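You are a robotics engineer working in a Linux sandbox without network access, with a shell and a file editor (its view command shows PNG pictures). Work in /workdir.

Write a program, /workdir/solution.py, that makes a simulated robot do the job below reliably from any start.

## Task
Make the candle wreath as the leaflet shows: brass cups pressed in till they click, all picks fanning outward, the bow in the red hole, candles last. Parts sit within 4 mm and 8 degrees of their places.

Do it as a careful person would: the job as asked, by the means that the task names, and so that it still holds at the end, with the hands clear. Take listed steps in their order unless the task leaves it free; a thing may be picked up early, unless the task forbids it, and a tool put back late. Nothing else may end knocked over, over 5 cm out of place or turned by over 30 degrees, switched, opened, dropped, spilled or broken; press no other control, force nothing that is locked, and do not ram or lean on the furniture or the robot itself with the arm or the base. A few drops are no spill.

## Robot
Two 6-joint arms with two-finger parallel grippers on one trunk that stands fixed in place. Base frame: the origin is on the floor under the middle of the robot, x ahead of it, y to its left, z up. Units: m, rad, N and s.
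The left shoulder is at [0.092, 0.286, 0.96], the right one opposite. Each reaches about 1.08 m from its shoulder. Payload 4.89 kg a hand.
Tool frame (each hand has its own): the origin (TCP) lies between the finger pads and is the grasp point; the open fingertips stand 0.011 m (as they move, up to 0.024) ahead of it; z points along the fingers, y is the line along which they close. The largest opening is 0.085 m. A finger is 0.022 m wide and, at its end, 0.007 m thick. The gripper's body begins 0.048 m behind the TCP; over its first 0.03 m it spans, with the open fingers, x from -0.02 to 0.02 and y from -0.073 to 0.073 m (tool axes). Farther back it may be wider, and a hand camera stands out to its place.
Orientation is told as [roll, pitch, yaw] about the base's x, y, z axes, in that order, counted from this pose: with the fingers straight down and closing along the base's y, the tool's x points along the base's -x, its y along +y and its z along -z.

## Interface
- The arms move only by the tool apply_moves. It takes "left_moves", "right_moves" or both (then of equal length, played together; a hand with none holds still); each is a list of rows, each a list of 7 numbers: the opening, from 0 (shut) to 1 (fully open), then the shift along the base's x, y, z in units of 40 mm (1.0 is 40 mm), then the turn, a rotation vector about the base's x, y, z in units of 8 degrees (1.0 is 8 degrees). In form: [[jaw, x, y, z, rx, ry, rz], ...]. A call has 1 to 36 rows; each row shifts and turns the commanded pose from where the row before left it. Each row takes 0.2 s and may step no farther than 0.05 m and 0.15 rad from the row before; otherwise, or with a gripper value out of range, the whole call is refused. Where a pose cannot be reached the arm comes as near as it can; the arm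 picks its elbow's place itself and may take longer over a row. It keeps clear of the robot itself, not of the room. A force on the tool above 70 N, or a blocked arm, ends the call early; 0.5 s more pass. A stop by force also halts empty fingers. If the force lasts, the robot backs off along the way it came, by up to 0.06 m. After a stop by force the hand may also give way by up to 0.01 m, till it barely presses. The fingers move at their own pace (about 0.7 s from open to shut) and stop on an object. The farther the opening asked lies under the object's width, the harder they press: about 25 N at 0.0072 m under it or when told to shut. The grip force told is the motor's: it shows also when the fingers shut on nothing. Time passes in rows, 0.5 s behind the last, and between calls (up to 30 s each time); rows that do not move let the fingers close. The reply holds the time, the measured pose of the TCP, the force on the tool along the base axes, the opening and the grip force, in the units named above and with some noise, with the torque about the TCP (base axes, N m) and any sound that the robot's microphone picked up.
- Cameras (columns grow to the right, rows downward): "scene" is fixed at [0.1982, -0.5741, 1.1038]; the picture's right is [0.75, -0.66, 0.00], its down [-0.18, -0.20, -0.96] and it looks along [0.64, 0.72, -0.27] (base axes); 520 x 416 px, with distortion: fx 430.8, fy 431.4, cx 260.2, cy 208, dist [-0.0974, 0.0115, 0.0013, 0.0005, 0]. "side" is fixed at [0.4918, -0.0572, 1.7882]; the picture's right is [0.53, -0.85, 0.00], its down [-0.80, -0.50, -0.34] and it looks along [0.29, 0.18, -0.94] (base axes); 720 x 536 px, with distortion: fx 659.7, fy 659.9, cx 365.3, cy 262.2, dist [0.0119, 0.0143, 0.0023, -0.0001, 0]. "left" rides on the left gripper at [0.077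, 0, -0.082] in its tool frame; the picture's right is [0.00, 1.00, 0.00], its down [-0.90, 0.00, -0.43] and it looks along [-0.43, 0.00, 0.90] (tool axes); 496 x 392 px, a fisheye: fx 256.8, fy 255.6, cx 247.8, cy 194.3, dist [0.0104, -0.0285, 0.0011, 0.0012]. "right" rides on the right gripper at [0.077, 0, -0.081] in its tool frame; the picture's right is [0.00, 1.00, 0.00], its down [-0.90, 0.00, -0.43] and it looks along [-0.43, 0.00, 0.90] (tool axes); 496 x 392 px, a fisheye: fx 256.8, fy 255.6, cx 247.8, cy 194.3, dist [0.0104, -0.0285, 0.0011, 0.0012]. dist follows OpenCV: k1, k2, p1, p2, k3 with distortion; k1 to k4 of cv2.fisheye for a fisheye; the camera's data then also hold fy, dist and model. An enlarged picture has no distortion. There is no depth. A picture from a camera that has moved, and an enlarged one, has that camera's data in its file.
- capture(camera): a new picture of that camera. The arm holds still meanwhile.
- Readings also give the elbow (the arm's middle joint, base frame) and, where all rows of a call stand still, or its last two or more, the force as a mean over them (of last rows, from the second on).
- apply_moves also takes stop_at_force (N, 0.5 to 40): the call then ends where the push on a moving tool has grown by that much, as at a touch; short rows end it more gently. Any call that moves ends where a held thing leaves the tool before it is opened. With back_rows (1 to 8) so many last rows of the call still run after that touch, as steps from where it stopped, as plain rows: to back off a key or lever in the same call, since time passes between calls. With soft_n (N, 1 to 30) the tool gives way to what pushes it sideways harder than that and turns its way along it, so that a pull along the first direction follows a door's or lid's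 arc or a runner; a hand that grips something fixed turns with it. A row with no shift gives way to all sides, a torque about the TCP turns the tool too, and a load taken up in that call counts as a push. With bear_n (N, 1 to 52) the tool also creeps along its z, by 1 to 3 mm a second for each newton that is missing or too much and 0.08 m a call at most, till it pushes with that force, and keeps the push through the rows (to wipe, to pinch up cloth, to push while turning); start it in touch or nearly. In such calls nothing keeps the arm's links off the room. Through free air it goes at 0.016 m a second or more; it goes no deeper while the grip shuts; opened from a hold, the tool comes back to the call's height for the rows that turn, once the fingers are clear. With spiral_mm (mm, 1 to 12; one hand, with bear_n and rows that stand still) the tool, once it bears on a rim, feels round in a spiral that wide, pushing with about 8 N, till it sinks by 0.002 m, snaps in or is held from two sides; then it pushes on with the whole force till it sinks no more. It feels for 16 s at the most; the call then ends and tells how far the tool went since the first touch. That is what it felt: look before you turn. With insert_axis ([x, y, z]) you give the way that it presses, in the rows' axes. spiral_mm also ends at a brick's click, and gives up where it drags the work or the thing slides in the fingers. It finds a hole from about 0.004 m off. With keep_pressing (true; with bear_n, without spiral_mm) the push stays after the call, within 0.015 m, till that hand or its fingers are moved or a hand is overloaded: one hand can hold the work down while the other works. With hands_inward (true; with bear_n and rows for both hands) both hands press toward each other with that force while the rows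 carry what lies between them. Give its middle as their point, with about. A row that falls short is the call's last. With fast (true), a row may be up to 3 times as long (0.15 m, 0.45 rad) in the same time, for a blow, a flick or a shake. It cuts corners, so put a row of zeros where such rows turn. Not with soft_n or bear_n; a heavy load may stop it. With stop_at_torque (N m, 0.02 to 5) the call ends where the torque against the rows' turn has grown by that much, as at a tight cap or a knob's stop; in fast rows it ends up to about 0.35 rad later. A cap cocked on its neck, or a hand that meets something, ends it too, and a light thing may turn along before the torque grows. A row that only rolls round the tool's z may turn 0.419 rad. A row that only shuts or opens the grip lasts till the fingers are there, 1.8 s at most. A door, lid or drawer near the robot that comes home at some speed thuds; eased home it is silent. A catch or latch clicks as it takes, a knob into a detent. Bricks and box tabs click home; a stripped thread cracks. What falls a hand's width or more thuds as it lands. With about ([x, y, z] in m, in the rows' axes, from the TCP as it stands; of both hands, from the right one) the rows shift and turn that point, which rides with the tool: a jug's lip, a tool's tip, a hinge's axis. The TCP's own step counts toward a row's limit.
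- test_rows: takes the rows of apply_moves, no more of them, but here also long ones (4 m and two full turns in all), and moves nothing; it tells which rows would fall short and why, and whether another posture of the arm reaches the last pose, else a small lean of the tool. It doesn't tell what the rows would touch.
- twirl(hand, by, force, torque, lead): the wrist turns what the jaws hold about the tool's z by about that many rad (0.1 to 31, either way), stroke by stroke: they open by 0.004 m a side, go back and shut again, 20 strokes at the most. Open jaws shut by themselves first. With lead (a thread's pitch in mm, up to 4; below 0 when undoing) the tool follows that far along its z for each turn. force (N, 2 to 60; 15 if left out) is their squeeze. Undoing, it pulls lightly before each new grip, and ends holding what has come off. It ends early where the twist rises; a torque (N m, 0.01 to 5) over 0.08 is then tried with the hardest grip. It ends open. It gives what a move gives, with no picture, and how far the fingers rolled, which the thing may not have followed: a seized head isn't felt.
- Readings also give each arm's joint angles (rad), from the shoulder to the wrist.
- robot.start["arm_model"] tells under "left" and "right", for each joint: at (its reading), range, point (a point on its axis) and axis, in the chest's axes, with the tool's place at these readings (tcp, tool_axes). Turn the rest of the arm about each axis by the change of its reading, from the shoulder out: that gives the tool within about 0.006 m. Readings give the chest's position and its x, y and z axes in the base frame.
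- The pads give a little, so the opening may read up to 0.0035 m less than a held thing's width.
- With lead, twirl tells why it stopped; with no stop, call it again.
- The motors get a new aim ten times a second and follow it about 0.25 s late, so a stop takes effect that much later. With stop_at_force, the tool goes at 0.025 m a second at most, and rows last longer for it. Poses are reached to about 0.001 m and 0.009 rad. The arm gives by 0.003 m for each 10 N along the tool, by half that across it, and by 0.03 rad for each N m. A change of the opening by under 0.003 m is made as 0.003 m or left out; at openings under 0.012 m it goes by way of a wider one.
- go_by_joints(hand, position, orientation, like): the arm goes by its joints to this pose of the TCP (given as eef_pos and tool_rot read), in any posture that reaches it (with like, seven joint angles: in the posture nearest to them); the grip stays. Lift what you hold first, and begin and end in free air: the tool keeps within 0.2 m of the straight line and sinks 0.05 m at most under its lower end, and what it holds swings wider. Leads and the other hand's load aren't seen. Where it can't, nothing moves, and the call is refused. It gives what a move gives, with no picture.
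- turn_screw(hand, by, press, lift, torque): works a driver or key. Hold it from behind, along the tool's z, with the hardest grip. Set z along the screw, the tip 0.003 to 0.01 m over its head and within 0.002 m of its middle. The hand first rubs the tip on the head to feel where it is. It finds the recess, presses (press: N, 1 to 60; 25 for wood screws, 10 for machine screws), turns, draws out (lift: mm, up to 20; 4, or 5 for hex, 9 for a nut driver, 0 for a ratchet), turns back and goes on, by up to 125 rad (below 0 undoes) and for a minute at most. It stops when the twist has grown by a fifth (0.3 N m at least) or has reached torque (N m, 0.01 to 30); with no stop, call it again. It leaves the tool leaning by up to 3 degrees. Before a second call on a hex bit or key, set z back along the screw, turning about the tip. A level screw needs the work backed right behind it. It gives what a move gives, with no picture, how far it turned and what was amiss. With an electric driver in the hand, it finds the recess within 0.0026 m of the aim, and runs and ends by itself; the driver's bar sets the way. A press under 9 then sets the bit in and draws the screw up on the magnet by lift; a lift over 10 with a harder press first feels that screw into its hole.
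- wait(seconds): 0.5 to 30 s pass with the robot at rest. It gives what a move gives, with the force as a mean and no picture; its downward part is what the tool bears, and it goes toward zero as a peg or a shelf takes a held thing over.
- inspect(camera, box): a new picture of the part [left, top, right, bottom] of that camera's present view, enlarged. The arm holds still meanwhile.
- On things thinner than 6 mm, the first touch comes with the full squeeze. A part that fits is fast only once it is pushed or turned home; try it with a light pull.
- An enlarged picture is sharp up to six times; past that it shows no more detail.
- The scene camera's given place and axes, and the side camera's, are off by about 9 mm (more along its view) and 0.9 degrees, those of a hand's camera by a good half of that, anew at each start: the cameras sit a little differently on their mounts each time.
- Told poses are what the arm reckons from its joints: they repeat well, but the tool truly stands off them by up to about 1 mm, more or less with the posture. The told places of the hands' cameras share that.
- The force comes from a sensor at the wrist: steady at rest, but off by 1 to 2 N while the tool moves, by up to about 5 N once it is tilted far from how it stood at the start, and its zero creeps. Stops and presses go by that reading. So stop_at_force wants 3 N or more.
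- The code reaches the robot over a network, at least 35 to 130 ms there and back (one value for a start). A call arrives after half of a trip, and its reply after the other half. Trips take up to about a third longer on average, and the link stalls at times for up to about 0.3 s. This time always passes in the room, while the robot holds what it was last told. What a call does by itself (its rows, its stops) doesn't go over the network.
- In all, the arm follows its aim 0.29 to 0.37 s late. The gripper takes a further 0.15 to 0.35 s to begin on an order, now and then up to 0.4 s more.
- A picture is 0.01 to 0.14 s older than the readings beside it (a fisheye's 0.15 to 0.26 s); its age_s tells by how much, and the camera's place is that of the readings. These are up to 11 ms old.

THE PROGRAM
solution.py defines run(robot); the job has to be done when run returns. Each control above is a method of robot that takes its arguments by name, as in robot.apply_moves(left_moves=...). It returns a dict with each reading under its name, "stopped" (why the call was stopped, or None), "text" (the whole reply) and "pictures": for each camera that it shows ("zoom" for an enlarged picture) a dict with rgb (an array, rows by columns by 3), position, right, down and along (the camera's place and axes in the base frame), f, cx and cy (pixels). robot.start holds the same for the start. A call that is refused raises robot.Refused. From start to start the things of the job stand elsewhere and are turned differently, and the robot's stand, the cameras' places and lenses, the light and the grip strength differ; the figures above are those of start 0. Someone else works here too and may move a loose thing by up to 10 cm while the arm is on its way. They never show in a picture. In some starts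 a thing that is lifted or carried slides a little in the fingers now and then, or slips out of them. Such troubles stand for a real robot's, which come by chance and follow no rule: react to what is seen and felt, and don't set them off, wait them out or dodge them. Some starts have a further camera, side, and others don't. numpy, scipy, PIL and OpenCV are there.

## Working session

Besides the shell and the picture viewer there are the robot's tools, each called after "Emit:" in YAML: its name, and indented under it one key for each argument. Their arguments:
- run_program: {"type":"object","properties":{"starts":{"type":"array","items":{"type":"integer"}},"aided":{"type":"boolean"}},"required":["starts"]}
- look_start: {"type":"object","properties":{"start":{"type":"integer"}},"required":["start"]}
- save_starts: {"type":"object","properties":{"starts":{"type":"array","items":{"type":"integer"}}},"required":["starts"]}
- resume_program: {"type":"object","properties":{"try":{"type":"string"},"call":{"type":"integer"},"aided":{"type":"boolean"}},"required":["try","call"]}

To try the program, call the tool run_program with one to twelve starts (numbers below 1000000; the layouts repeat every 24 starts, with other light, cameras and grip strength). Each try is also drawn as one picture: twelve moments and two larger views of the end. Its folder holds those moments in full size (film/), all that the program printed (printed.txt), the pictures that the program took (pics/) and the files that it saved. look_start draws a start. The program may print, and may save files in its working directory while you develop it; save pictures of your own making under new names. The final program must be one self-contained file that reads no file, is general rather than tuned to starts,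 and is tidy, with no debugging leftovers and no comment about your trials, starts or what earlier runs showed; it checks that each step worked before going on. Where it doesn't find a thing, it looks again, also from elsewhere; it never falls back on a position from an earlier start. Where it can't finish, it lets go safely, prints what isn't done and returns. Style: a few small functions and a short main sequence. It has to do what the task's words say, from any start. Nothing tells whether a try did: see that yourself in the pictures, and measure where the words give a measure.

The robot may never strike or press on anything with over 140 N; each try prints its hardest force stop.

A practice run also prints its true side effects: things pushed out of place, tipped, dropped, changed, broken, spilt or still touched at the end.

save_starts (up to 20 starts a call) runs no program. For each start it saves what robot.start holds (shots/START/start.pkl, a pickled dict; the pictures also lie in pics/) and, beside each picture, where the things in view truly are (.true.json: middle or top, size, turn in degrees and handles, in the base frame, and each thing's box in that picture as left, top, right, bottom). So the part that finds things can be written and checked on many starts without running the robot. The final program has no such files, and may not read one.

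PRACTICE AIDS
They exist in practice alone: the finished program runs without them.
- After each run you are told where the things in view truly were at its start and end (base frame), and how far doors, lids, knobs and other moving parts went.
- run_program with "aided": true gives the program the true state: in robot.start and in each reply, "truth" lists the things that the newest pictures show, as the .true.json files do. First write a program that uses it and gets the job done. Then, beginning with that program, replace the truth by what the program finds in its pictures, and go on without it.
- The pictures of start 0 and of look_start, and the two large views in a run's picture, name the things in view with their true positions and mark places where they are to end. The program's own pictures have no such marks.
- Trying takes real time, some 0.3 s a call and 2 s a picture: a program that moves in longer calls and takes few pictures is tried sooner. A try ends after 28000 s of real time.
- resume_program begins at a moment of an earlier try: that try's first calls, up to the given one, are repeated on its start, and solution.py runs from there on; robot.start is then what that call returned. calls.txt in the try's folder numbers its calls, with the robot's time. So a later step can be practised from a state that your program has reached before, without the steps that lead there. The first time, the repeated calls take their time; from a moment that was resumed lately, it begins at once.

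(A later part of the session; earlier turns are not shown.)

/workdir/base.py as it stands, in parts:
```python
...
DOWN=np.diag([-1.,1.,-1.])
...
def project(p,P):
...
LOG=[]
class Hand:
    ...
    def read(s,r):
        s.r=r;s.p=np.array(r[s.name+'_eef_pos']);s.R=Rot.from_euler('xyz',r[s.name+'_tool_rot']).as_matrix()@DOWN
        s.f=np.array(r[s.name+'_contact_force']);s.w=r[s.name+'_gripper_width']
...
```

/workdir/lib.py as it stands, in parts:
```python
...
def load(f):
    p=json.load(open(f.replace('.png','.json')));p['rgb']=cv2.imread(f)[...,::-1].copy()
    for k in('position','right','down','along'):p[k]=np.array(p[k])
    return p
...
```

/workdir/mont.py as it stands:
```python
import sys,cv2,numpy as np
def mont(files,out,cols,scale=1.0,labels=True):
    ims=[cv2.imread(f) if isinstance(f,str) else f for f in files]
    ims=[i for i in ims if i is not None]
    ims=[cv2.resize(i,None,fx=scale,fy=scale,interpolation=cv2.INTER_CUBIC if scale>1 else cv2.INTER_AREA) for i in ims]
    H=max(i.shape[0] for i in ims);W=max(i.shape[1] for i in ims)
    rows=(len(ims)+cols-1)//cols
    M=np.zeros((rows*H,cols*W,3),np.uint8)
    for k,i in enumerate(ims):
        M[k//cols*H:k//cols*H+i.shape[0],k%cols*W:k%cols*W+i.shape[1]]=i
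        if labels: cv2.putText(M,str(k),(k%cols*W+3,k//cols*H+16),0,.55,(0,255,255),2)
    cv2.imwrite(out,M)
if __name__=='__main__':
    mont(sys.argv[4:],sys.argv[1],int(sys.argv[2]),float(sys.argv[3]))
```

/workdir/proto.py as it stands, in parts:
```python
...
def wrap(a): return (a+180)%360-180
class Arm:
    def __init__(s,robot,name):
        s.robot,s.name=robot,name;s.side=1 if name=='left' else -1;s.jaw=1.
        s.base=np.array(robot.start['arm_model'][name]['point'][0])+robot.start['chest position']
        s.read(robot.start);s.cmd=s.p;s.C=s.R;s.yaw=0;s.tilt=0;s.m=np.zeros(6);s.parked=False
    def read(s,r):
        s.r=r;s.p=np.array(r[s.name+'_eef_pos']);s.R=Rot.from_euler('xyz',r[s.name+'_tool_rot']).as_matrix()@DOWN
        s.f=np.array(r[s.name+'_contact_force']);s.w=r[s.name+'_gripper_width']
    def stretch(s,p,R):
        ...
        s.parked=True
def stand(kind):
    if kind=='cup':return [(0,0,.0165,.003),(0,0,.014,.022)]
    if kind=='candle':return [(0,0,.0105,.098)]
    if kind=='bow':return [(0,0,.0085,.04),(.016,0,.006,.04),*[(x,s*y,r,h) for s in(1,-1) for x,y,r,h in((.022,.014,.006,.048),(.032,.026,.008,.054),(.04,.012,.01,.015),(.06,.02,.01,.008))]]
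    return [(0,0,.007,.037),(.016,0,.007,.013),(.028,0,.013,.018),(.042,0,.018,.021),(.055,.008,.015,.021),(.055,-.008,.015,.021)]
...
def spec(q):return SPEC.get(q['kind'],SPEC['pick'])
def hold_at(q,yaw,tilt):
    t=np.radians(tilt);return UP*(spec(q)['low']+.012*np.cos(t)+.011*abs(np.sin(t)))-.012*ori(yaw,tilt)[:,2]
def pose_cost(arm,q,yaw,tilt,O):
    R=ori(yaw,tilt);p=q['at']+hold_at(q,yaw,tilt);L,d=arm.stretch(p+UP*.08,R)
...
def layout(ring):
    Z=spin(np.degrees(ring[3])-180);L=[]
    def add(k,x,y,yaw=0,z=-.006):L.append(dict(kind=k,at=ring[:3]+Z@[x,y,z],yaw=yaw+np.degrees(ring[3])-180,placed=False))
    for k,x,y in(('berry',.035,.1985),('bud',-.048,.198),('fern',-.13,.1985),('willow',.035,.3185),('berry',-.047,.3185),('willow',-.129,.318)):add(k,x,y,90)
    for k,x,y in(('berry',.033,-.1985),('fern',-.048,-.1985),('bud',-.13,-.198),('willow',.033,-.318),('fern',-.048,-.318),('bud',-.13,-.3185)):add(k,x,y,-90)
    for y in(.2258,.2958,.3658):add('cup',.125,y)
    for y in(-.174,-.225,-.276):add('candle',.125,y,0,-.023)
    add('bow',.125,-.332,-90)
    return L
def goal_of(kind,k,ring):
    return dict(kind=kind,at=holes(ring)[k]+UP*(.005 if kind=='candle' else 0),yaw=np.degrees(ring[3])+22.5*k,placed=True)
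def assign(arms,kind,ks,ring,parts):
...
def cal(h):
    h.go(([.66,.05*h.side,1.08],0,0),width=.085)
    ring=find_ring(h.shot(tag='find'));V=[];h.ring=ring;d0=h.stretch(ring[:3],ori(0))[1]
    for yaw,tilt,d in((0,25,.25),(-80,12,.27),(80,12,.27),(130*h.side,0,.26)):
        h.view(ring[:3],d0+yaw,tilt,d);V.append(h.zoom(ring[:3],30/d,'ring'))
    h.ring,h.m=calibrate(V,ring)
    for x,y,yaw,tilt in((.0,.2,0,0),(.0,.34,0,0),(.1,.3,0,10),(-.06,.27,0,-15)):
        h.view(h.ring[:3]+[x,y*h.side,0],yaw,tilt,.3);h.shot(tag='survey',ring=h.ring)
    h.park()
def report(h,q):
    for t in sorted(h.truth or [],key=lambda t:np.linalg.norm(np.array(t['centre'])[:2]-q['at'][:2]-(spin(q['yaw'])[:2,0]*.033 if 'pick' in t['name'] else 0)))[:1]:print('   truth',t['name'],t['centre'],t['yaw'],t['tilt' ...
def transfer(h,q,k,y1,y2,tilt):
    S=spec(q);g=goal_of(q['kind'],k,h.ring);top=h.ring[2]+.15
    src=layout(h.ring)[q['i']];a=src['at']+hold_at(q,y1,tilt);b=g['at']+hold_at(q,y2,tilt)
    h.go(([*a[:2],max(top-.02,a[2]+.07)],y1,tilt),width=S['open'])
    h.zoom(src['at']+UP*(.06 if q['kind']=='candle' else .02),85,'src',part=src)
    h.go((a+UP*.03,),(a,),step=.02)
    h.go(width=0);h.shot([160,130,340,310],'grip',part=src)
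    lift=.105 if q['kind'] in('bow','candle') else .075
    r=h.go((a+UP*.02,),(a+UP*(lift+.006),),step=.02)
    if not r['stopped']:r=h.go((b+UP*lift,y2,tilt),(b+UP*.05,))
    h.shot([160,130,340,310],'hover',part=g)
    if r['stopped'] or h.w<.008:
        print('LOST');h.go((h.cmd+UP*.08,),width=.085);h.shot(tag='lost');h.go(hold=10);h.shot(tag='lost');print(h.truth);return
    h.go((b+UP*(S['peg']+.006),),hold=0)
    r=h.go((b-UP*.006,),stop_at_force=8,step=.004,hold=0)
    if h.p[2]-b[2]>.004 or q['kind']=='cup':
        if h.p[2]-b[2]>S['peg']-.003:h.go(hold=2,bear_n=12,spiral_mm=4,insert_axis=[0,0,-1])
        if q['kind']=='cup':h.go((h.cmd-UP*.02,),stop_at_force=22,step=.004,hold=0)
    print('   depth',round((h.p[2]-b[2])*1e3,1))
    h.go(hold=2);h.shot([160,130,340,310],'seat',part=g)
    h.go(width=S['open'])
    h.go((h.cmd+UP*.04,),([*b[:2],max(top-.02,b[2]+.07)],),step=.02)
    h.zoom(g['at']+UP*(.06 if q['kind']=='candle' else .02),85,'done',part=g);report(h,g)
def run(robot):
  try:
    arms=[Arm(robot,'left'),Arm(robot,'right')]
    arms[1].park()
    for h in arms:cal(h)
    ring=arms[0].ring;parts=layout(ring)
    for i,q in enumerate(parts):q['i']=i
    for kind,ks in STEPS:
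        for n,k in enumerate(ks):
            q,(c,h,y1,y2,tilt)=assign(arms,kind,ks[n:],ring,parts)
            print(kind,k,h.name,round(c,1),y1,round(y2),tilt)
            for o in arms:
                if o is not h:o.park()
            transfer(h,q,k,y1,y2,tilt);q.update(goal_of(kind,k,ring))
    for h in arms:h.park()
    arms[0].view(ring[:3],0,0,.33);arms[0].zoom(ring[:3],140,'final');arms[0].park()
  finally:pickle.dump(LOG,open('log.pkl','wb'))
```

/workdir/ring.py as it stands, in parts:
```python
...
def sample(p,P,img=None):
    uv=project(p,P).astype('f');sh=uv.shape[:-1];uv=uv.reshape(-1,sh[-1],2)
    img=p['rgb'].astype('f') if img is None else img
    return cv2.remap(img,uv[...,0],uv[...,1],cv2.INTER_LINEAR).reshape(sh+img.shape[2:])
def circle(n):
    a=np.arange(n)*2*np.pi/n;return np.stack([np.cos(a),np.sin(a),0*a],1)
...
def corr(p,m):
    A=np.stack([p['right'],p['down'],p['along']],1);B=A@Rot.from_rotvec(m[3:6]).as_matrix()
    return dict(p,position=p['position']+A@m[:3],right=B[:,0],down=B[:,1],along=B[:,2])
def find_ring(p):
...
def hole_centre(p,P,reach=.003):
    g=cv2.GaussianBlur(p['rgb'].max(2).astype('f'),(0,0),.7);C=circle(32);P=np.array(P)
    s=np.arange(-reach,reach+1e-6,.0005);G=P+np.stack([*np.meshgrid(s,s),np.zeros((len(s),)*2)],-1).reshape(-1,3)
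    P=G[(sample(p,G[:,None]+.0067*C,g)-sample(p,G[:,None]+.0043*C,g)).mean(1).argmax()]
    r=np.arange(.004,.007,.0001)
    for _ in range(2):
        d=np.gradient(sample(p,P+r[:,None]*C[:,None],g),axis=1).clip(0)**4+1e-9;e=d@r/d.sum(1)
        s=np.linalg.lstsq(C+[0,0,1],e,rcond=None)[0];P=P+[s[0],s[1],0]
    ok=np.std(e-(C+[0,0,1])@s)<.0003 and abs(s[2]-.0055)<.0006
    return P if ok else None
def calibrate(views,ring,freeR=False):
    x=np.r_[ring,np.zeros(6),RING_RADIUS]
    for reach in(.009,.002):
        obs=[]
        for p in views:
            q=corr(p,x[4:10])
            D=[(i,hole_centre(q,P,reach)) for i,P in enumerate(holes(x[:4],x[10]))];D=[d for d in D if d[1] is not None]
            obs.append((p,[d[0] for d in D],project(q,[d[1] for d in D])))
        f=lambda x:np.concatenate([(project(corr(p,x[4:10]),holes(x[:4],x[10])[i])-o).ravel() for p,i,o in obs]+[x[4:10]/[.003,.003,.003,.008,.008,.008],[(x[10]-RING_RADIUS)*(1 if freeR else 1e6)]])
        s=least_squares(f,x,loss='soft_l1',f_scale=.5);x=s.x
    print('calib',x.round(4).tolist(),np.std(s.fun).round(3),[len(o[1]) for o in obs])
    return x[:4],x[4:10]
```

View /workdir/v/a.png

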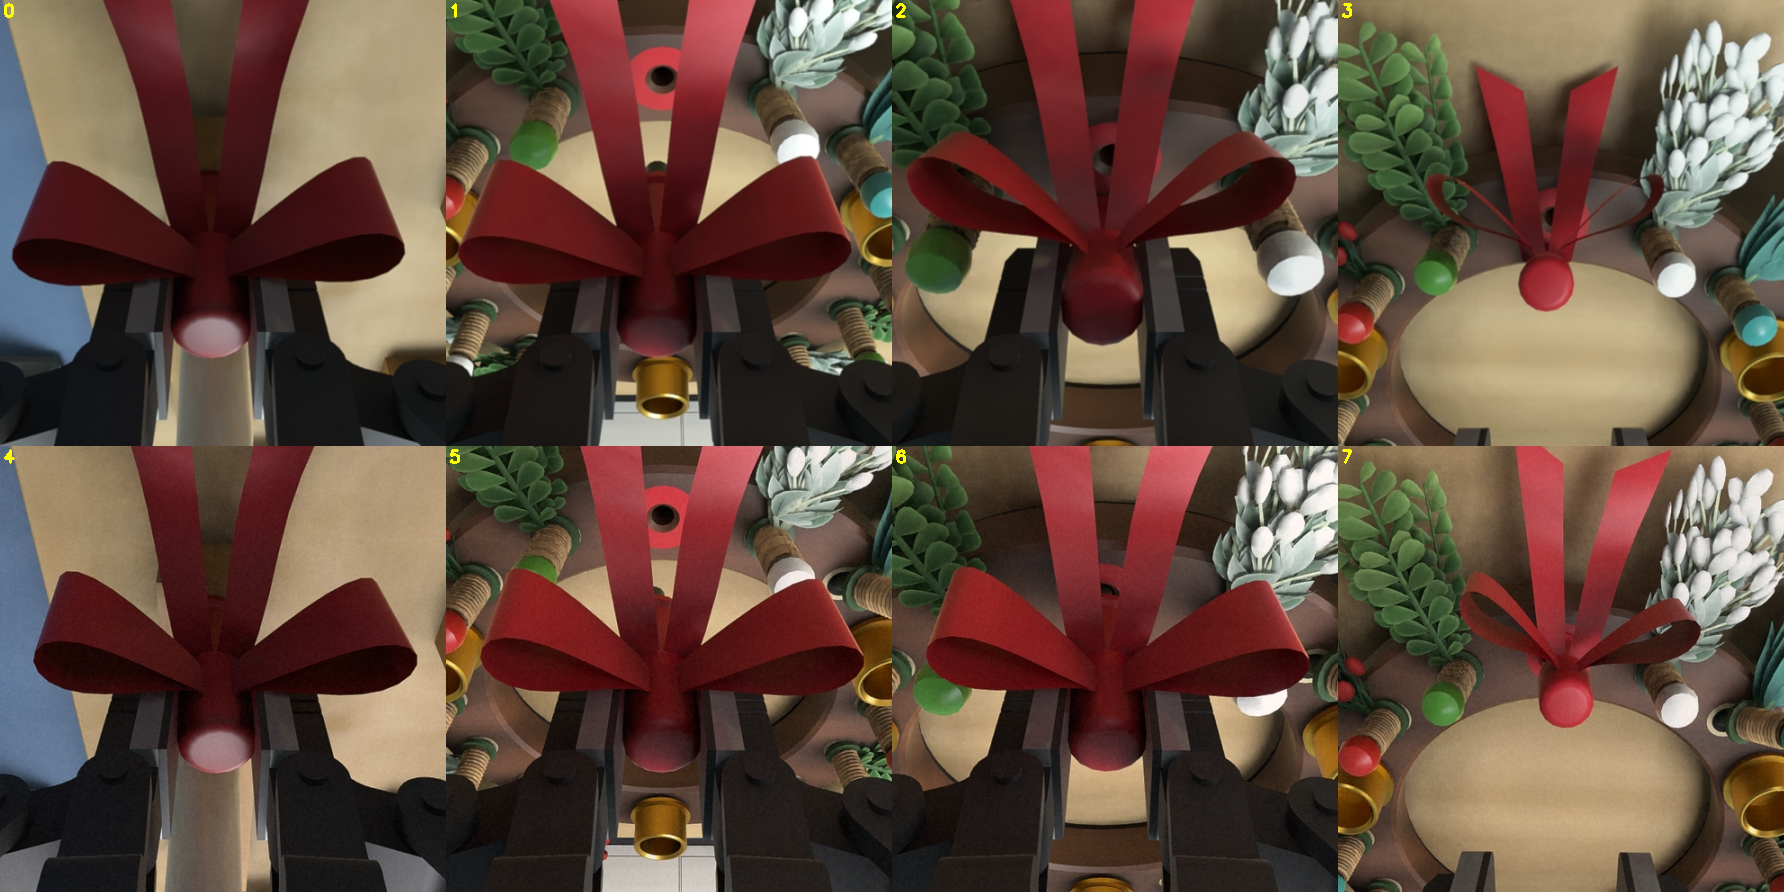

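```bash
cd /workdir; cat > vis0.py <<'EOF'
exec(open('base.py').read());exec(open('ring.py').read())
import glob
def logs(pat='runs/007_start*/log.pkl'):
    for f in sorted(glob.glob(pat)):
        L=pickle.load(open(f,'rb'));yield f.split('/')[1],L
def woodof(L,hand):
    ring=[l['ring'] for l in L if 'ring' in l and l['hand']==hand]
    if not ring:return None,None
    ring=ring[0]
    V=[l for l in L if l['tag']=='ring' and l['hand']==hand]
    P=ring[:3]+[0,0,-.024]+np.arange(.005,.04,.005)[:,None,None]*circle(24)
    return np.median(np.concatenate([sample(v,P).reshape(-1,3) for v in V]),0),ring
EOF
cat > t11.py <<'EOF'
exec(open('vis0.py').read())
UP=np.array([0,0,1.])
def spin(deg): return Rot.from_euler('z',deg,degrees=True).as_matrix()
np.set_printoptions(precision=2,suppress=True,linewidth=200)
for n,L in logs():
  for hand in('left','right'):
    w,ring=woodof(L,hand)
    if w is None:continue
    D={}
    for l in L:
        if l['hand']!=hand or l['tag'] not in('src','ring'):continue
        p=corr(l,l['m'])
        def add(k,P):
            c=sample(p,np.array(P)[None]).reshape(-1,3);D.setdefault(k,[]).append(c)
        if l['tag']=='ring':
            add('ring',ring[:3]+.08*circle(40));continue
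        q=l['part'];k=q['kind'];a=q['at'];Z=spin(q['yaw']);g=np.random.randn(300,3)
        if k=='cup':add('brass',a+UP*.015+g*.004)
        elif k=='candle':add(k,a+UP*.07+g*[.002,.002,.008])
        elif k=='bow':add(k,a+UP*.035+g*.002)
        else:
            add(k+'bead',a+UP*.031+g*.002);add(k,a+(np.array([.045,0,.012])+g*[.008,.006,0])@Z.T)
            add('twine',a+UP*.012+g*.0015)
            d=p['position']-a;d[2]=0;d/=np.linalg.norm(d);add('collar',a+UP*.002+d*.008+g*.0003)
            add('rack',a+(np.array([0,.02,0])+g*[.002,.002,0])@Z.T)
    print(n,hand,w)
    s=''
    for k in sorted(D):
        c=np.median(np.concatenate(D[k]),0);x=np.log((c+6)/(w+6));s+='%s(%.2f %.2f %.1f) '%(k,x[0]-x[1],x[2]-x[1],x[1])
    print('   ',s)
EOF
python3 t11.py
```

```text
007_start0 left [191.02 175.37 138.93]
    berry(0.78 0.16 -1.1) berrybead(0.89 0.22 -1.0) brass(0.17 -0.82 -0.5) bud(-0.15 0.22 0.1) budbead(-0.12 0.24 0.3) candle(-0.08 0.15 0.2) collar(-0.29 -0.05 -1.1) fern(-0.36 -0.23 -0.4) fernbead(-0.59 -0.46 -0.1) rack(0.06 -0.03 -0.1) ring(0.08 0.10 -0.6) twine(0.09 -0.11 -0.8) willow(-0.53 0.22 -0.1) willowbead(-0.78 0.23 -0.2) 
007_start0 right [215.42 188.95 142.93]
    bow(0.77 0.31 -1.6) bud(-0.18 0.22 0.0) budbead(-0.15 0.25 0.3) candle(-0.15 0.18 -0.5) collar(0.08 -0.10 -0.8) fern(-0.42 -0.24 -0.4) fernbead(-0.58 -0.47 -0.1) rack(-0.45 0.16 0.1) ring(0.10 0.13 -0.7) twine(-0.35 -0.08 -0.5) willow(-0.59 0.19 -0.5) willowbead(-0.74 0.23 -0.1) 
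007_start10 left [176.97 158.17 123.22]
    berry(0.79 0.21 -0.9) berrybead(0.90 0.23 -0.8) brass(0.16 -0.88 -0.4) bud(-0.16 0.24 0.2) budbead(-0.13 0.26 0.4) collar(-0.31 -0.06 -1.1) fern(-0.37 -0.17 0.1) fernbead(-0.60 -0.45 0.1) rack(0.05 0.00 0.1) ring(0.09 0.06 -0.6) twine(0.07 -0.08 -0.8) willow(-0.52 0.24 0.0) willowbead(-0.79 0.24 -0.1) 
007_start10 right [197.35 168.91 127.43]
    berry(0.81 0.20 -1.4) berrybead(1.09 0.17 -1.3) bow(1.02 0.33 -1.6) bud(-0.17 0.24 0.1) budbead(-0.13 0.25 0.3) candle(-0.06 0.11 -0.2) collar(0.11 -0.19 -0.4) fern(-0.39 -0.22 -0.4) fernbead(-0.60 -0.52 -0.1) rack(0.08 -0.16 -0.2) ring(0.12 0.13 -0.6) twine(0.07 -0.06 -0.3) willow(-0.59 0.21 -0.5) willowbead(-0.85 0.23 -0.2) 
007_start2 left [182.06 157.86 120.79]
    ring(0.11 0.10 -0.6) 
007_start5 left [186.33 160.52 122.03]
    berry(0.80 0.19 -0.9) berrybead(0.88 0.22 -0.9) brass(0.15 -0.77 -0.4) bud(-0.16 0.23 0.2) budbead(-0.12 0.25 0.4) collar(-0.22 -0.10 -1.3) fern(-0.35 -0.21 -0.3) fernbead(-0.60 -0.46 -0.0) rack(0.05 -0.00 0.1) ring(0.12 0.04 -0.6) twine(0.08 -0.11 -0.9) willow(-0.52 0.23 -0.0) willowbead(-0.79 0.24 -0.1) 
007_start5 right [211.33 189.94 145.54]
    berry(0.81 0.19 -1.4) berrybead(0.93 0.20 -1.1) bow(1.04 0.37 -1.6) bud(-0.18 0.24 -0.0) budbead(-0.13 0.25 0.2) candle(-0.05 0.09 -0.4) collar(-0.33 -0.16 -0.9) fern(-0.40 -0.26 -0.5) fernbead(-0.61 -0.51 -0.2) rack(0.05 -0.12 -0.3) ring(0.12 0.15 -0.6) twine(0.06 -0.06 -0.4) willow(-0.60 0.22 -0.5) willowbead(-0.86 0.23 -0.2) 
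```

```bash
cd /workdir; cat > col.py <<'EOF'
SHADES={'red':[(.7,.18,-1.),(1.,.25,-1.4)],'teal':[(-.52,.22,-.3),(-.8,.23,-.2)],'green':[(-.33,-.22,-.3),(-.6,-.48,-.1)],
 'white':[(-.15,.24,.1),(-.07,.13,-.2),(-.2,.18,-.4)],'brass':[(.14,-.55,0),(.17,-.9,-.5)],'dark':[(-.32,-.03,-1.2)],
 'wood':[(0,0,0),(.07,-.13,-.4),(.04,-.08,-1.)],'ring':[(.13,.12,-.8)],'table':[(-.42,.55,-.3),(-.45,.6,-1)],'black':[(-.12,.2,-1.5)],'floor':[(.5,-.45,-.8)]}
NAMES=list(SHADES)
def classes(rgb,wood):
    x=np.log((cv2.GaussianBlur(rgb.astype('f'),(0,0),.7)+6)/(wood+6)).astype('f')
    f=np.stack([x[...,0]-x[...,1],x[...,2]-x[...,1],x[...,1]],-1)
    d=np.stack([np.min([(((f-np.float32(s))*np.float32([1,1,.2]))**2).sum(-1) for s in S],0) for S in SHADES.values()],-1)
    e=np.exp((d.min(-1,keepdims=True)-d)/.012)
    return e/e.sum(-1,keepdims=True)
EOF
cat > t12.py <<'EOF'
exec(open('vis0.py').read());exec(open('col.py').read())
from mont import mont
import sys
PAL=np.array([(0,0,255),(200,200,0),(0,255,0),(255,255,255),(0,220,255),(0,90,0),(110,150,170),(70,60,110),(200,80,40),(20,20,20),(0,80,200)],'f')
n,L=next(logs('runs/%s/log.pkl'%sys.argv[1]))
W={h:woodof(L,h)[0] for h in('left','right')}
I=[l for l in L if l['tag'] in sys.argv[2].split(',')]
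I=eval('I[%s]'%sys.argv[3])
t=time.time()
mont([(classes(l['rgb'],W[l['hand']])@PAL).astype('u1') for l in I],'v/a.png',4 if len(I)<13 else 6,.95 if len(I)<13 else .62)
print((time.time()-t)/len(I))
EOF
python3 t12.py 007_start10 survey :; cp v/a.png v/b.png; python3 t12.py 007_start10 src :
```

```text
0.11423254013061523
0.13826110488490054
```

View /workdir/v/b.png

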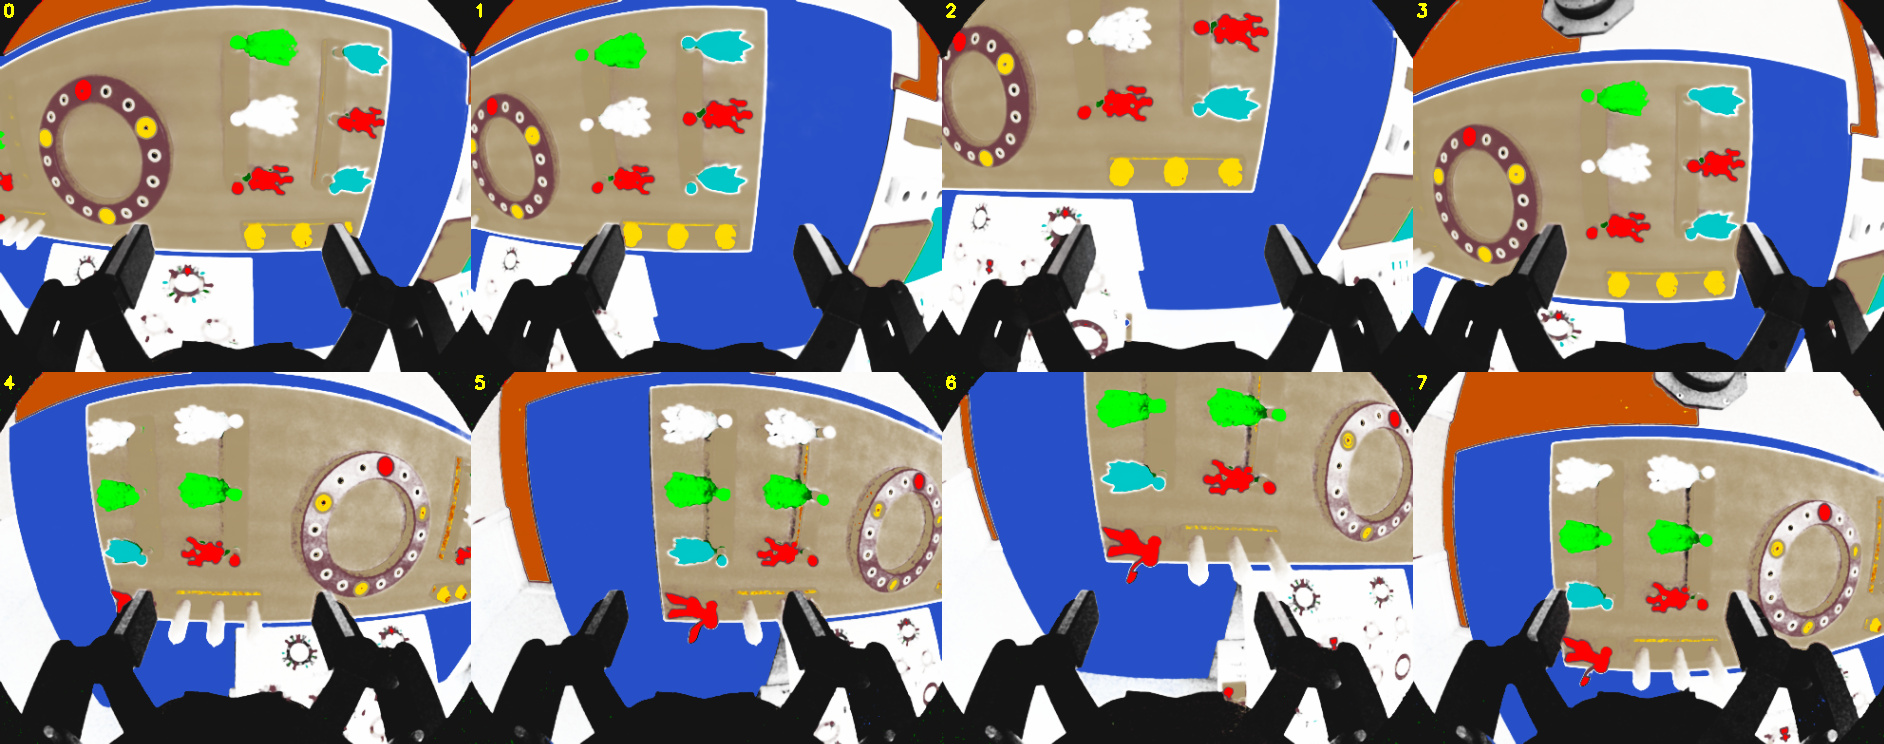

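View /workdir/v/a.png

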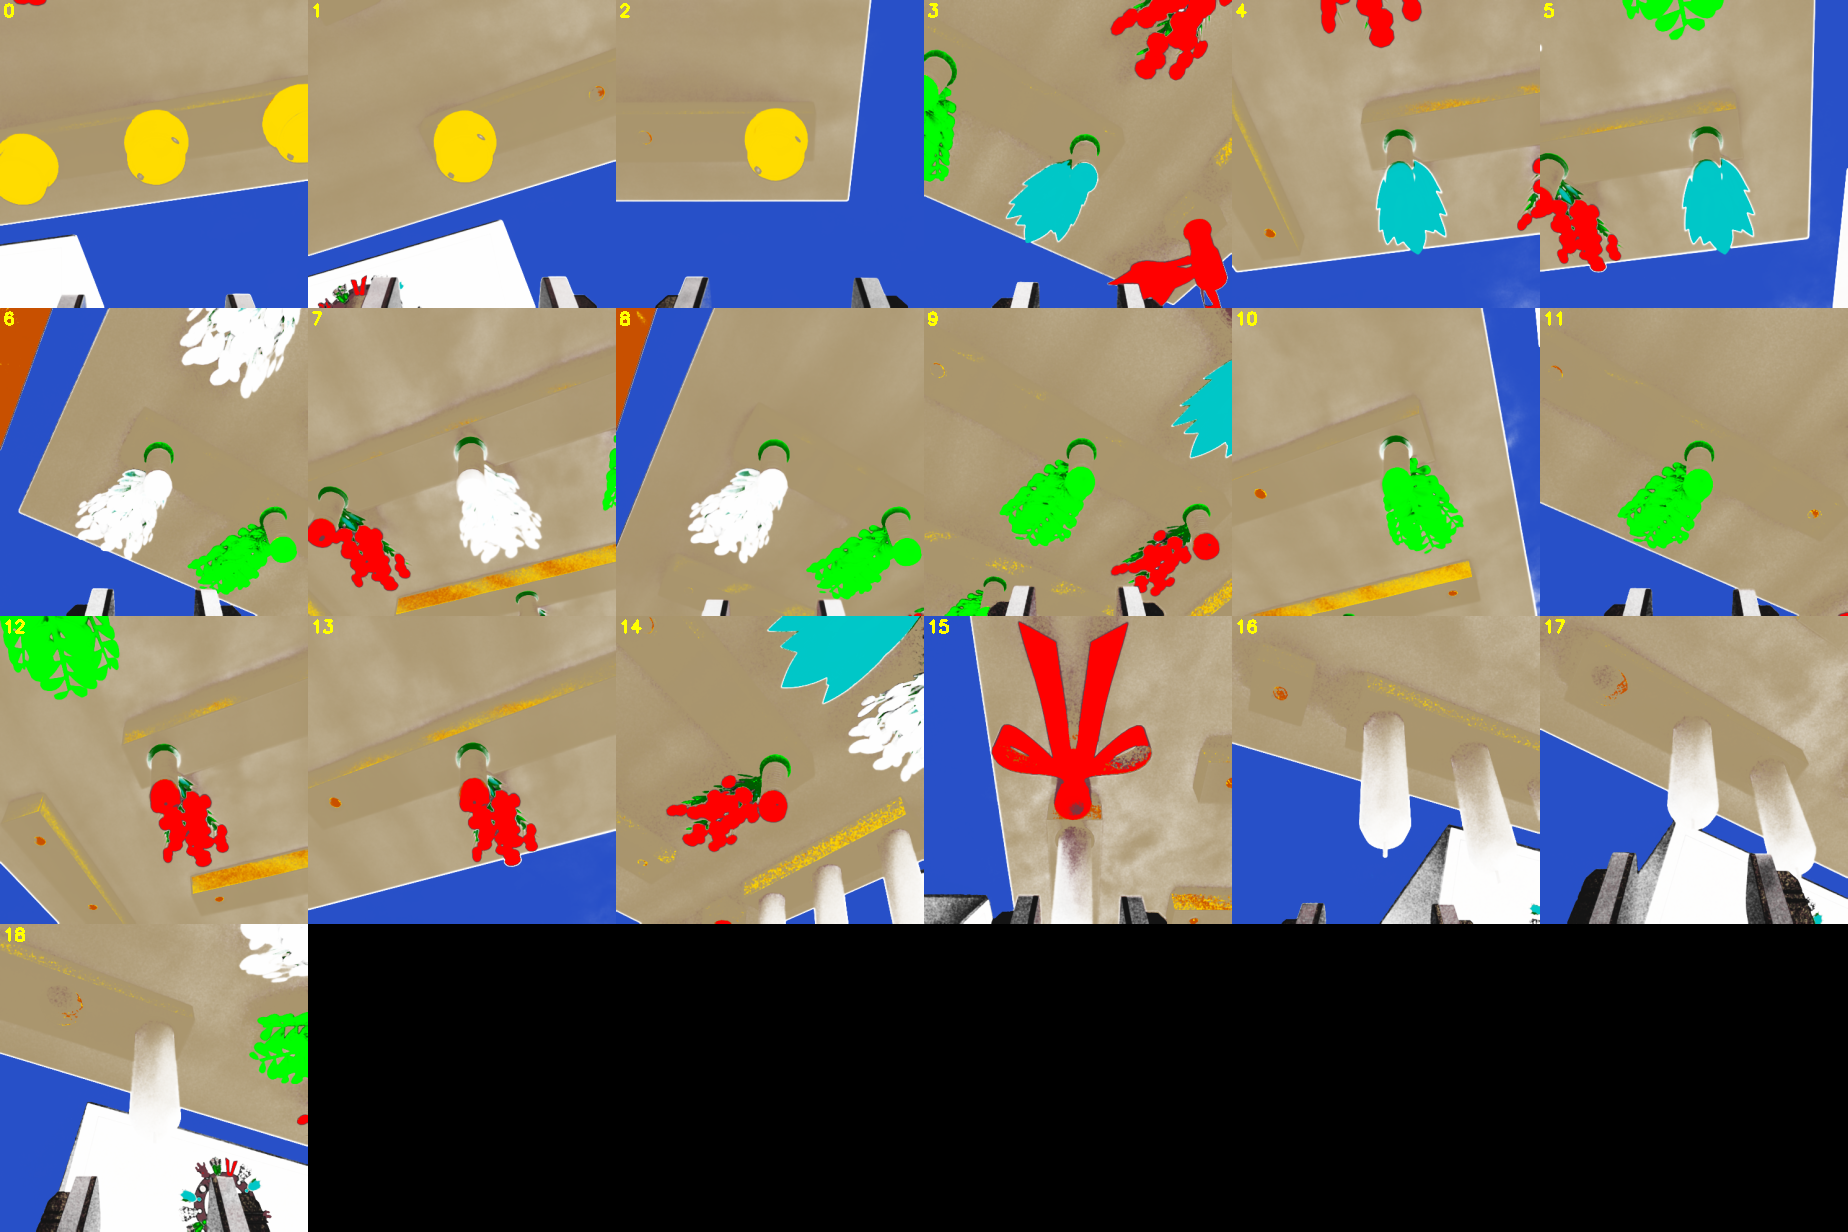

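```bash
cd /workdir; python3 - <<'EOF'
s=open('proto.py').read()
a=s.index('class Arm:');b=s.index('def stand(kind)')
new='''def turn(yaw,tilt=0.,roll=0.):
    return Rot.from_euler('ZYX',[yaw,-tilt,roll],degrees=True).as_matrix()
def ori(*a):return turn(*a)@DOWN
class Arm:
    def __init__(s,robot,name):
        s.robot,s.name=robot,name;s.side=1 if name=='left' else -1;s.jaw=1.
        s.base=np.array(robot.start['arm_model'][name]['point'][0])+robot.start['chest position']
        s.read(robot.start);s.aim=s.pose.copy();s.angles=s.pose[3:];s.m=np.zeros(6);s.parked=False;s.p0,s.R0=s.p,s.R
    def read(s,r):
        s.r=r;s.p=np.array(r[s.name+'_eef_pos']);roll,pitch,yaw=np.degrees(r[s.name+'_tool_rot']);s.R=ori(yaw,-pitch,roll)
        d=s.stretch(s.p,s.R)[1];s.pose=np.r_[s.p,d+wrap(yaw-d),-pitch,roll]
        s.f=np.array(r[s.name+'_contact_force']);s.w=r[s.name+'_gripper_width']
    def stretch(s,p,R):
        z=R[:,2];W=p-.242*z-s.base;d=np.arctan2(W[1],W[0])+s.side*np.arcsin(.134/np.hypot(W[0],W[1]))
        a=np.cross(z,[-np.sin(d),np.cos(d),0]);W=W-.1*a/np.linalg.norm(a)
        return np.hypot(W[0]*np.cos(d)+W[1]*np.sin(d),W[2]),np.degrees(d)
    def go(s,*poses,width=None,step=.04,hold=1,touch=False,**kw):
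        if width is not None:s.jaw=width/.085
        rows=[]
        for q,*o in poses:
            if o:s.angles=np.r_[o,0,0][:3]
            to=np.r_[q,s.angles];d=to-s.aim
            n=int(max(np.linalg.norm(d[:3])/step,np.linalg.norm(d[3:])/7))+1
            for i in range(n):
                w=Rot.from_matrix(turn(*(s.aim+d*(i+1)/n)[3:])@turn(*(s.aim+d*i/n)[3:]).T).as_rotvec(degrees=True)
                rows.append([s.jaw,*(d[:3]/n/.04),*(w/8)])
            s.aim=to
        rows+=[[s.jaw,0,0,0,0,0,0]]*hold;s.parked=False
        while rows:
            r=s.robot.apply_moves(**{s.name+'_moves':[[float(x) for x in w] for w in rows[:36]]},**kw);rows=rows[36:];s.read(r)
            x=[l for l in r['text'].split('\\n') if not l.startswith(('left_','right_','chest','t:','stopped in')) and 'joints allow' not in l]
            print(' ',s.name[0],r['t'],s.p,'err',np.round((s.pose-s.aim)*[1e3,1e3,1e3,1,1,1],1),'F',s.f,'w',s.w,kw or '',(r['stopped'] or '')[:110],x or '')
            cut=r['stopped'] or 'out of reach' in r['text']
            if cut:break
        e=s.pose-s.aim
        if cut or kw.get('bear_n'):s.aim=s.pose.copy()
        elif poses and not touch:s.aim+=e*(1 if np.linalg.norm(e[:3])>.002 else .5)
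        return r
    def shot(s,box=None,tag='',**info):
        r=s.robot.capture(camera=s.name) if box is None else s.robot.inspect(camera=s.name,box=[int(b) for b in box])
        p=r['pictures'][s.name if box is None else 'zoom'];s.truth=r.get('truth')
        LOG.append(dict(p,hand=s.name,p=s.p,R=s.R,tag=tag,m=s.m,truth=s.truth,t=s.r['t'],**info))
        return corr(p,s.m)
    def zoom(s,P,half,tag='',**info):
        u=project(s.robot.start['pictures'][s.name],s.p0+s.R0@s.R.T@(np.array(P)-s.p))
        return s.shot([max(0,u[0]-half),max(0,u[1]-half),min(495,u[0]+half),min(391,u[1]+half)],tag,**info)
    def view(s,P,yaw,tilt,dist):
        for tilt in range(tilt,45,4):
            Q=ori(yaw,tilt);p=np.array(P)-Q@(np.array([-.33,0,.94])*dist+[.077,0,-.082])
            if s.stretch(p,Q)[0]<.8:break
        else:return False
        s.go((p,yaw,tilt));return True
    def park(s):
        if not s.parked:s.go(([.5,.48*s.side,1.03],0,0))
        s.parked=True
'''
s=s[:a]+new+s[b:]
s=s.replace("-.012*ori(yaw,tilt)[:,2]\n","-.012*ori(yaw,tilt)[:,2]-spin(q['yaw'])[:,0]*(.005 if q['kind']=='bow' else 0)\n")
s=s.replace("add('bow',.125,-.332,-90)","add('bow',.125,-.3285,-90)")
s=s.replace("yaw=np.degrees(ring[3])+22.5*k,","yaw=np.degrees(ring[3])+22.5*k+(0,5,0,-5)[k%4],")
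s=s.replace("""        h.view(ring[:3],d0+yaw,tilt,d);V.append(h.zoom(ring[:3],30/d,'ring'))
""","""        if h.view(ring[:3],d0+yaw,tilt,d):V.append(h.zoom(ring[:3],33/d,'ring'))
""").replace("((0,25,.25),(-80,12,.27),(80,12,.27),(130*h.side,0,.26))","((0,32,.25),(-70*h.side,12,.27),(0,0,.27),(70*h.side,12,.27))")
a=s.index('def transfer(');b=s.index('def run(robot)')
s=s[:a]+'''BOX=[160,130,340,310]
def transfer(h,q,k,y1,y2,tilt):
    S=spec(q);g=goal_of(q['kind'],k,h.ring);top=h.ring[2]+.15
    src=layout(h.ring)[q['i']];a=src['at']+hold_at(src,y1,tilt)
    if q['kind']=='bow':
        h.view(src['at']+UP*.02,0,15,.23);h.zoom(src['at']+UP*.02,85,'src2',part=src)
    h.go(([*a[:2],max(top-.02,a[2]+.07)],y1,tilt),width=S['open'])
    h.zoom(src['at']+UP*(.06 if q['kind']=='candle' else .02),85,'src',part=src)
    h.go((a+UP*.03,),(a,),step=.02)
    h.go(width=0);h.shot(BOX,'grip',part=src)
    e=h.p-a;e-=h.R[:,1]*(e@h.R[:,1]);b=g['at']+spin(y2-y1)@(hold_at(src,y1,tilt)+e)
    lift=.105 if q['kind'] in('bow','candle') else .075
    r=h.go((a+UP*.02,),(a+UP*(lift+.006),),step=.02)
    if not r['stopped']:r=h.go((b+UP*lift,y2,tilt),(b+UP*.05,))
    if not r['stopped']:r=h.go((b+UP*(S['peg']+.006),),step=.02)
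    h.shot(BOX,'hover',part=g)
    if r['stopped'] or h.w<.008:
        print('LOST');h.go((h.p+UP*.08,),width=.085);h.shot(tag='lost');h.go(hold=10);h.shot(tag='lost');print(h.truth);return
    for dx,dy in((0,0),(.003,0),(-.003,0),(0,.003),(0,-.003)):
        c=b+spin(y2)@[dx,dy,0]
        if dx or dy:h.go((h.p+UP*.006,),(c+UP*(S['peg']+.004),),step=.01)
        h.go((c+UP*(S['peg']+.003),),(c-UP*.006,),stop_at_force=7,step=.004,hold=0)
        if h.p[2]-b[2]<(.008 if q['kind']=='cup' else .002):break
        print('   MISS',round((h.p[2]-b[2])*1e3,1));h.shot(BOX,'miss',part=g)
    if q['kind']=='cup':h.go((h.p-UP*.02,),stop_at_force=22,step=.004,hold=0)
    print('   depth',round((h.p[2]-b[2])*1e3,1))
    h.go(hold=2);h.shot(BOX,'seat',part=g)
    h.go(width=S['open'])
    h.go((h.p+UP*.04,),([*b[:2],max(top-.02,b[2]+.07)],),step=.02)
    h.zoom(g['at']+UP*(.06 if q['kind']=='candle' else .02),85,'done',part=g);report(h,g)
'''+s[b:]
open('proto2.py','w').write(s)
r=open('ring.py').read()
r=r.replace("obs.append((p,[d[0]","if len(D)>3:obs.append((p,[d[0]")
open('ring.py','w').write(r)
EOF
cat > t13.py <<'EOF'
exec(open('vis0.py').read())
n,L=next(logs('runs/007_start2/log.pkl'))
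from mont import mont
I=[l for l in L if l['tag'] in('find','ring')]
for l in I:
    if l['tag']=='find':print(find_ring(l))
mont([l['rgb'][...,::-1].copy() for l in I],'v/a.png',5,.75)
EOF
python3 t13.py; tail -12 runs/007_start2/printed.txt | cut -c1-250
```

```text
[ 0.79433103 -0.02682376  0.76012066  3.12898919]
[ 0.80773297 -0.0195063   0.76051705  3.14312199]
    for h in arms:cal(h)
                  ~~~^^^
  File "solution.py", line 231, in cal
    h.ring,h.m=calibrate(V,ring)
               ~~~~~~~~~^^^^^^^^
  File "solution.py", line 114, in calibrate
    obs.append((p,[d[0] for d in D],project(q,[d[1] for d in D])))
                                    ~~~~~~~^^^^^^^^^^^^^^^^^^^^^
  File "solution.py", line 7, in project
    P=np.asarray(P,float)-np.asarray(p['position'])
      ~~~~~~~~~~~~~~~~~~~^~~~~~~~~~~~~~~~~~~~~~~~~~
ValueError: operands could not be broadcast together with shapes (0,) (3,) 
```

View /workdir/v/a.png

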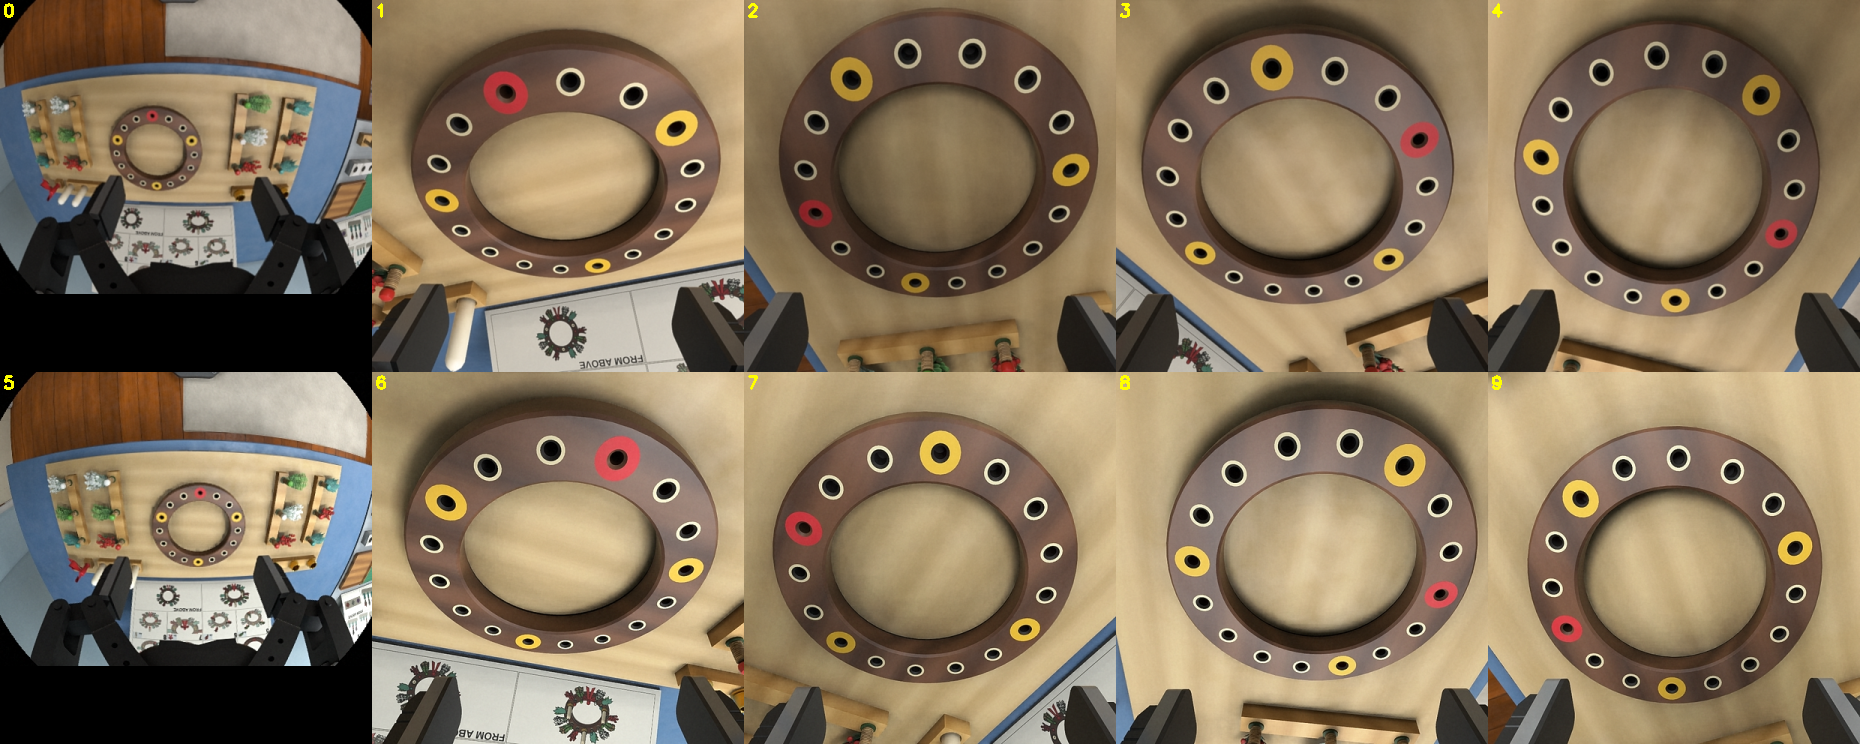

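```bash
cd /workdir; sed -i 's/s=np.arange(-reach,reach+1e-6,.0005)/s=np.linspace(-reach,reach,41)/; s/for reach in(.009,.002)/for reach in(.017,.003)/' ring.py
cat > t13.py <<'EOF'
exec(open('vis0.py').read())
for n,L in logs():
  for h in('left','right'):
    r=find_ring([l for l in L if l['tag']=='find' and l['hand']==h][0])
    t=time.time();calibrate([l for l in L if l['tag']=='ring' and l['hand']==h],r);print(n,h,time.time()-t)
EOF
python3 t13.py; cat base.py ring.py proto2.py > solution.py
```

```text
calib [0.7988, 0.126, 0.7656, 3.1391, 0.0001, -0.0022, -0.0071, -0.0013, -0.0038, 0.0003, 0.095] 0.339 [16, 16, 16, 16]
007_start0 left 1.5843477249145508
calib [0.7997, 0.1247, 0.7664, 3.155, -0.0019, -0.0024, 0.0001, 0.003, 0.008, -0.0108, 0.095] 0.36 [16, 16, 16, 16]
007_start0 right 1.6317451000213623
calib [0.801, 0.0252, 0.7659, 3.137, 0.0008, 0.0033, 0.0016, -0.0009, -0.0123, 0.0039, 0.095] 0.232 [16, 16, 16, 16]
007_start10 left 1.6523032188415527
calib [0.7992, 0.0251, 0.766, 3.1345, 0.0014, 0.004, -0.0098, -0.0041, -0.004, -0.0023, 0.095] 0.39 [16, 16, 16, 16]
007_start10 right 1.6676654815673828
calib [0.7982, -0.0257, 0.7663, 3.1343, -0.0023, 0.0025, -0.0045, -0.0022, 0.0029, -0.0073, 0.095] 0.361 [16, 16, 16, 16]
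007_start2 left 1.3837547302246094
calib [0.8007, -0.0252, 0.7629, 3.1414, -0.0043, -0.0042, -0.0067, 0.0058, -0.0049, 0.0034, 0.095] 0.383 [16, 16, 16, 16]
007_start2 right 1.4585273265838623
calib [0.8001, 0.0766, 0.7656, 3.1414, -0.002, 0.0031, 0.0011, -0.0045, -0.0048, -0.0106, 0.095] 0.335 [16, 16, 16, 16]
007_start5 left 1.6921656131744385
calib [0.7989, 0.0754, 0.7649, 3.1417, 0.0008, -0.0014, -0.0086, -0.006, 0.008, 0.0022, 0.095] 0.323 [16, 16, 16, 16]
007_start5 right 1.7080626487731934
```

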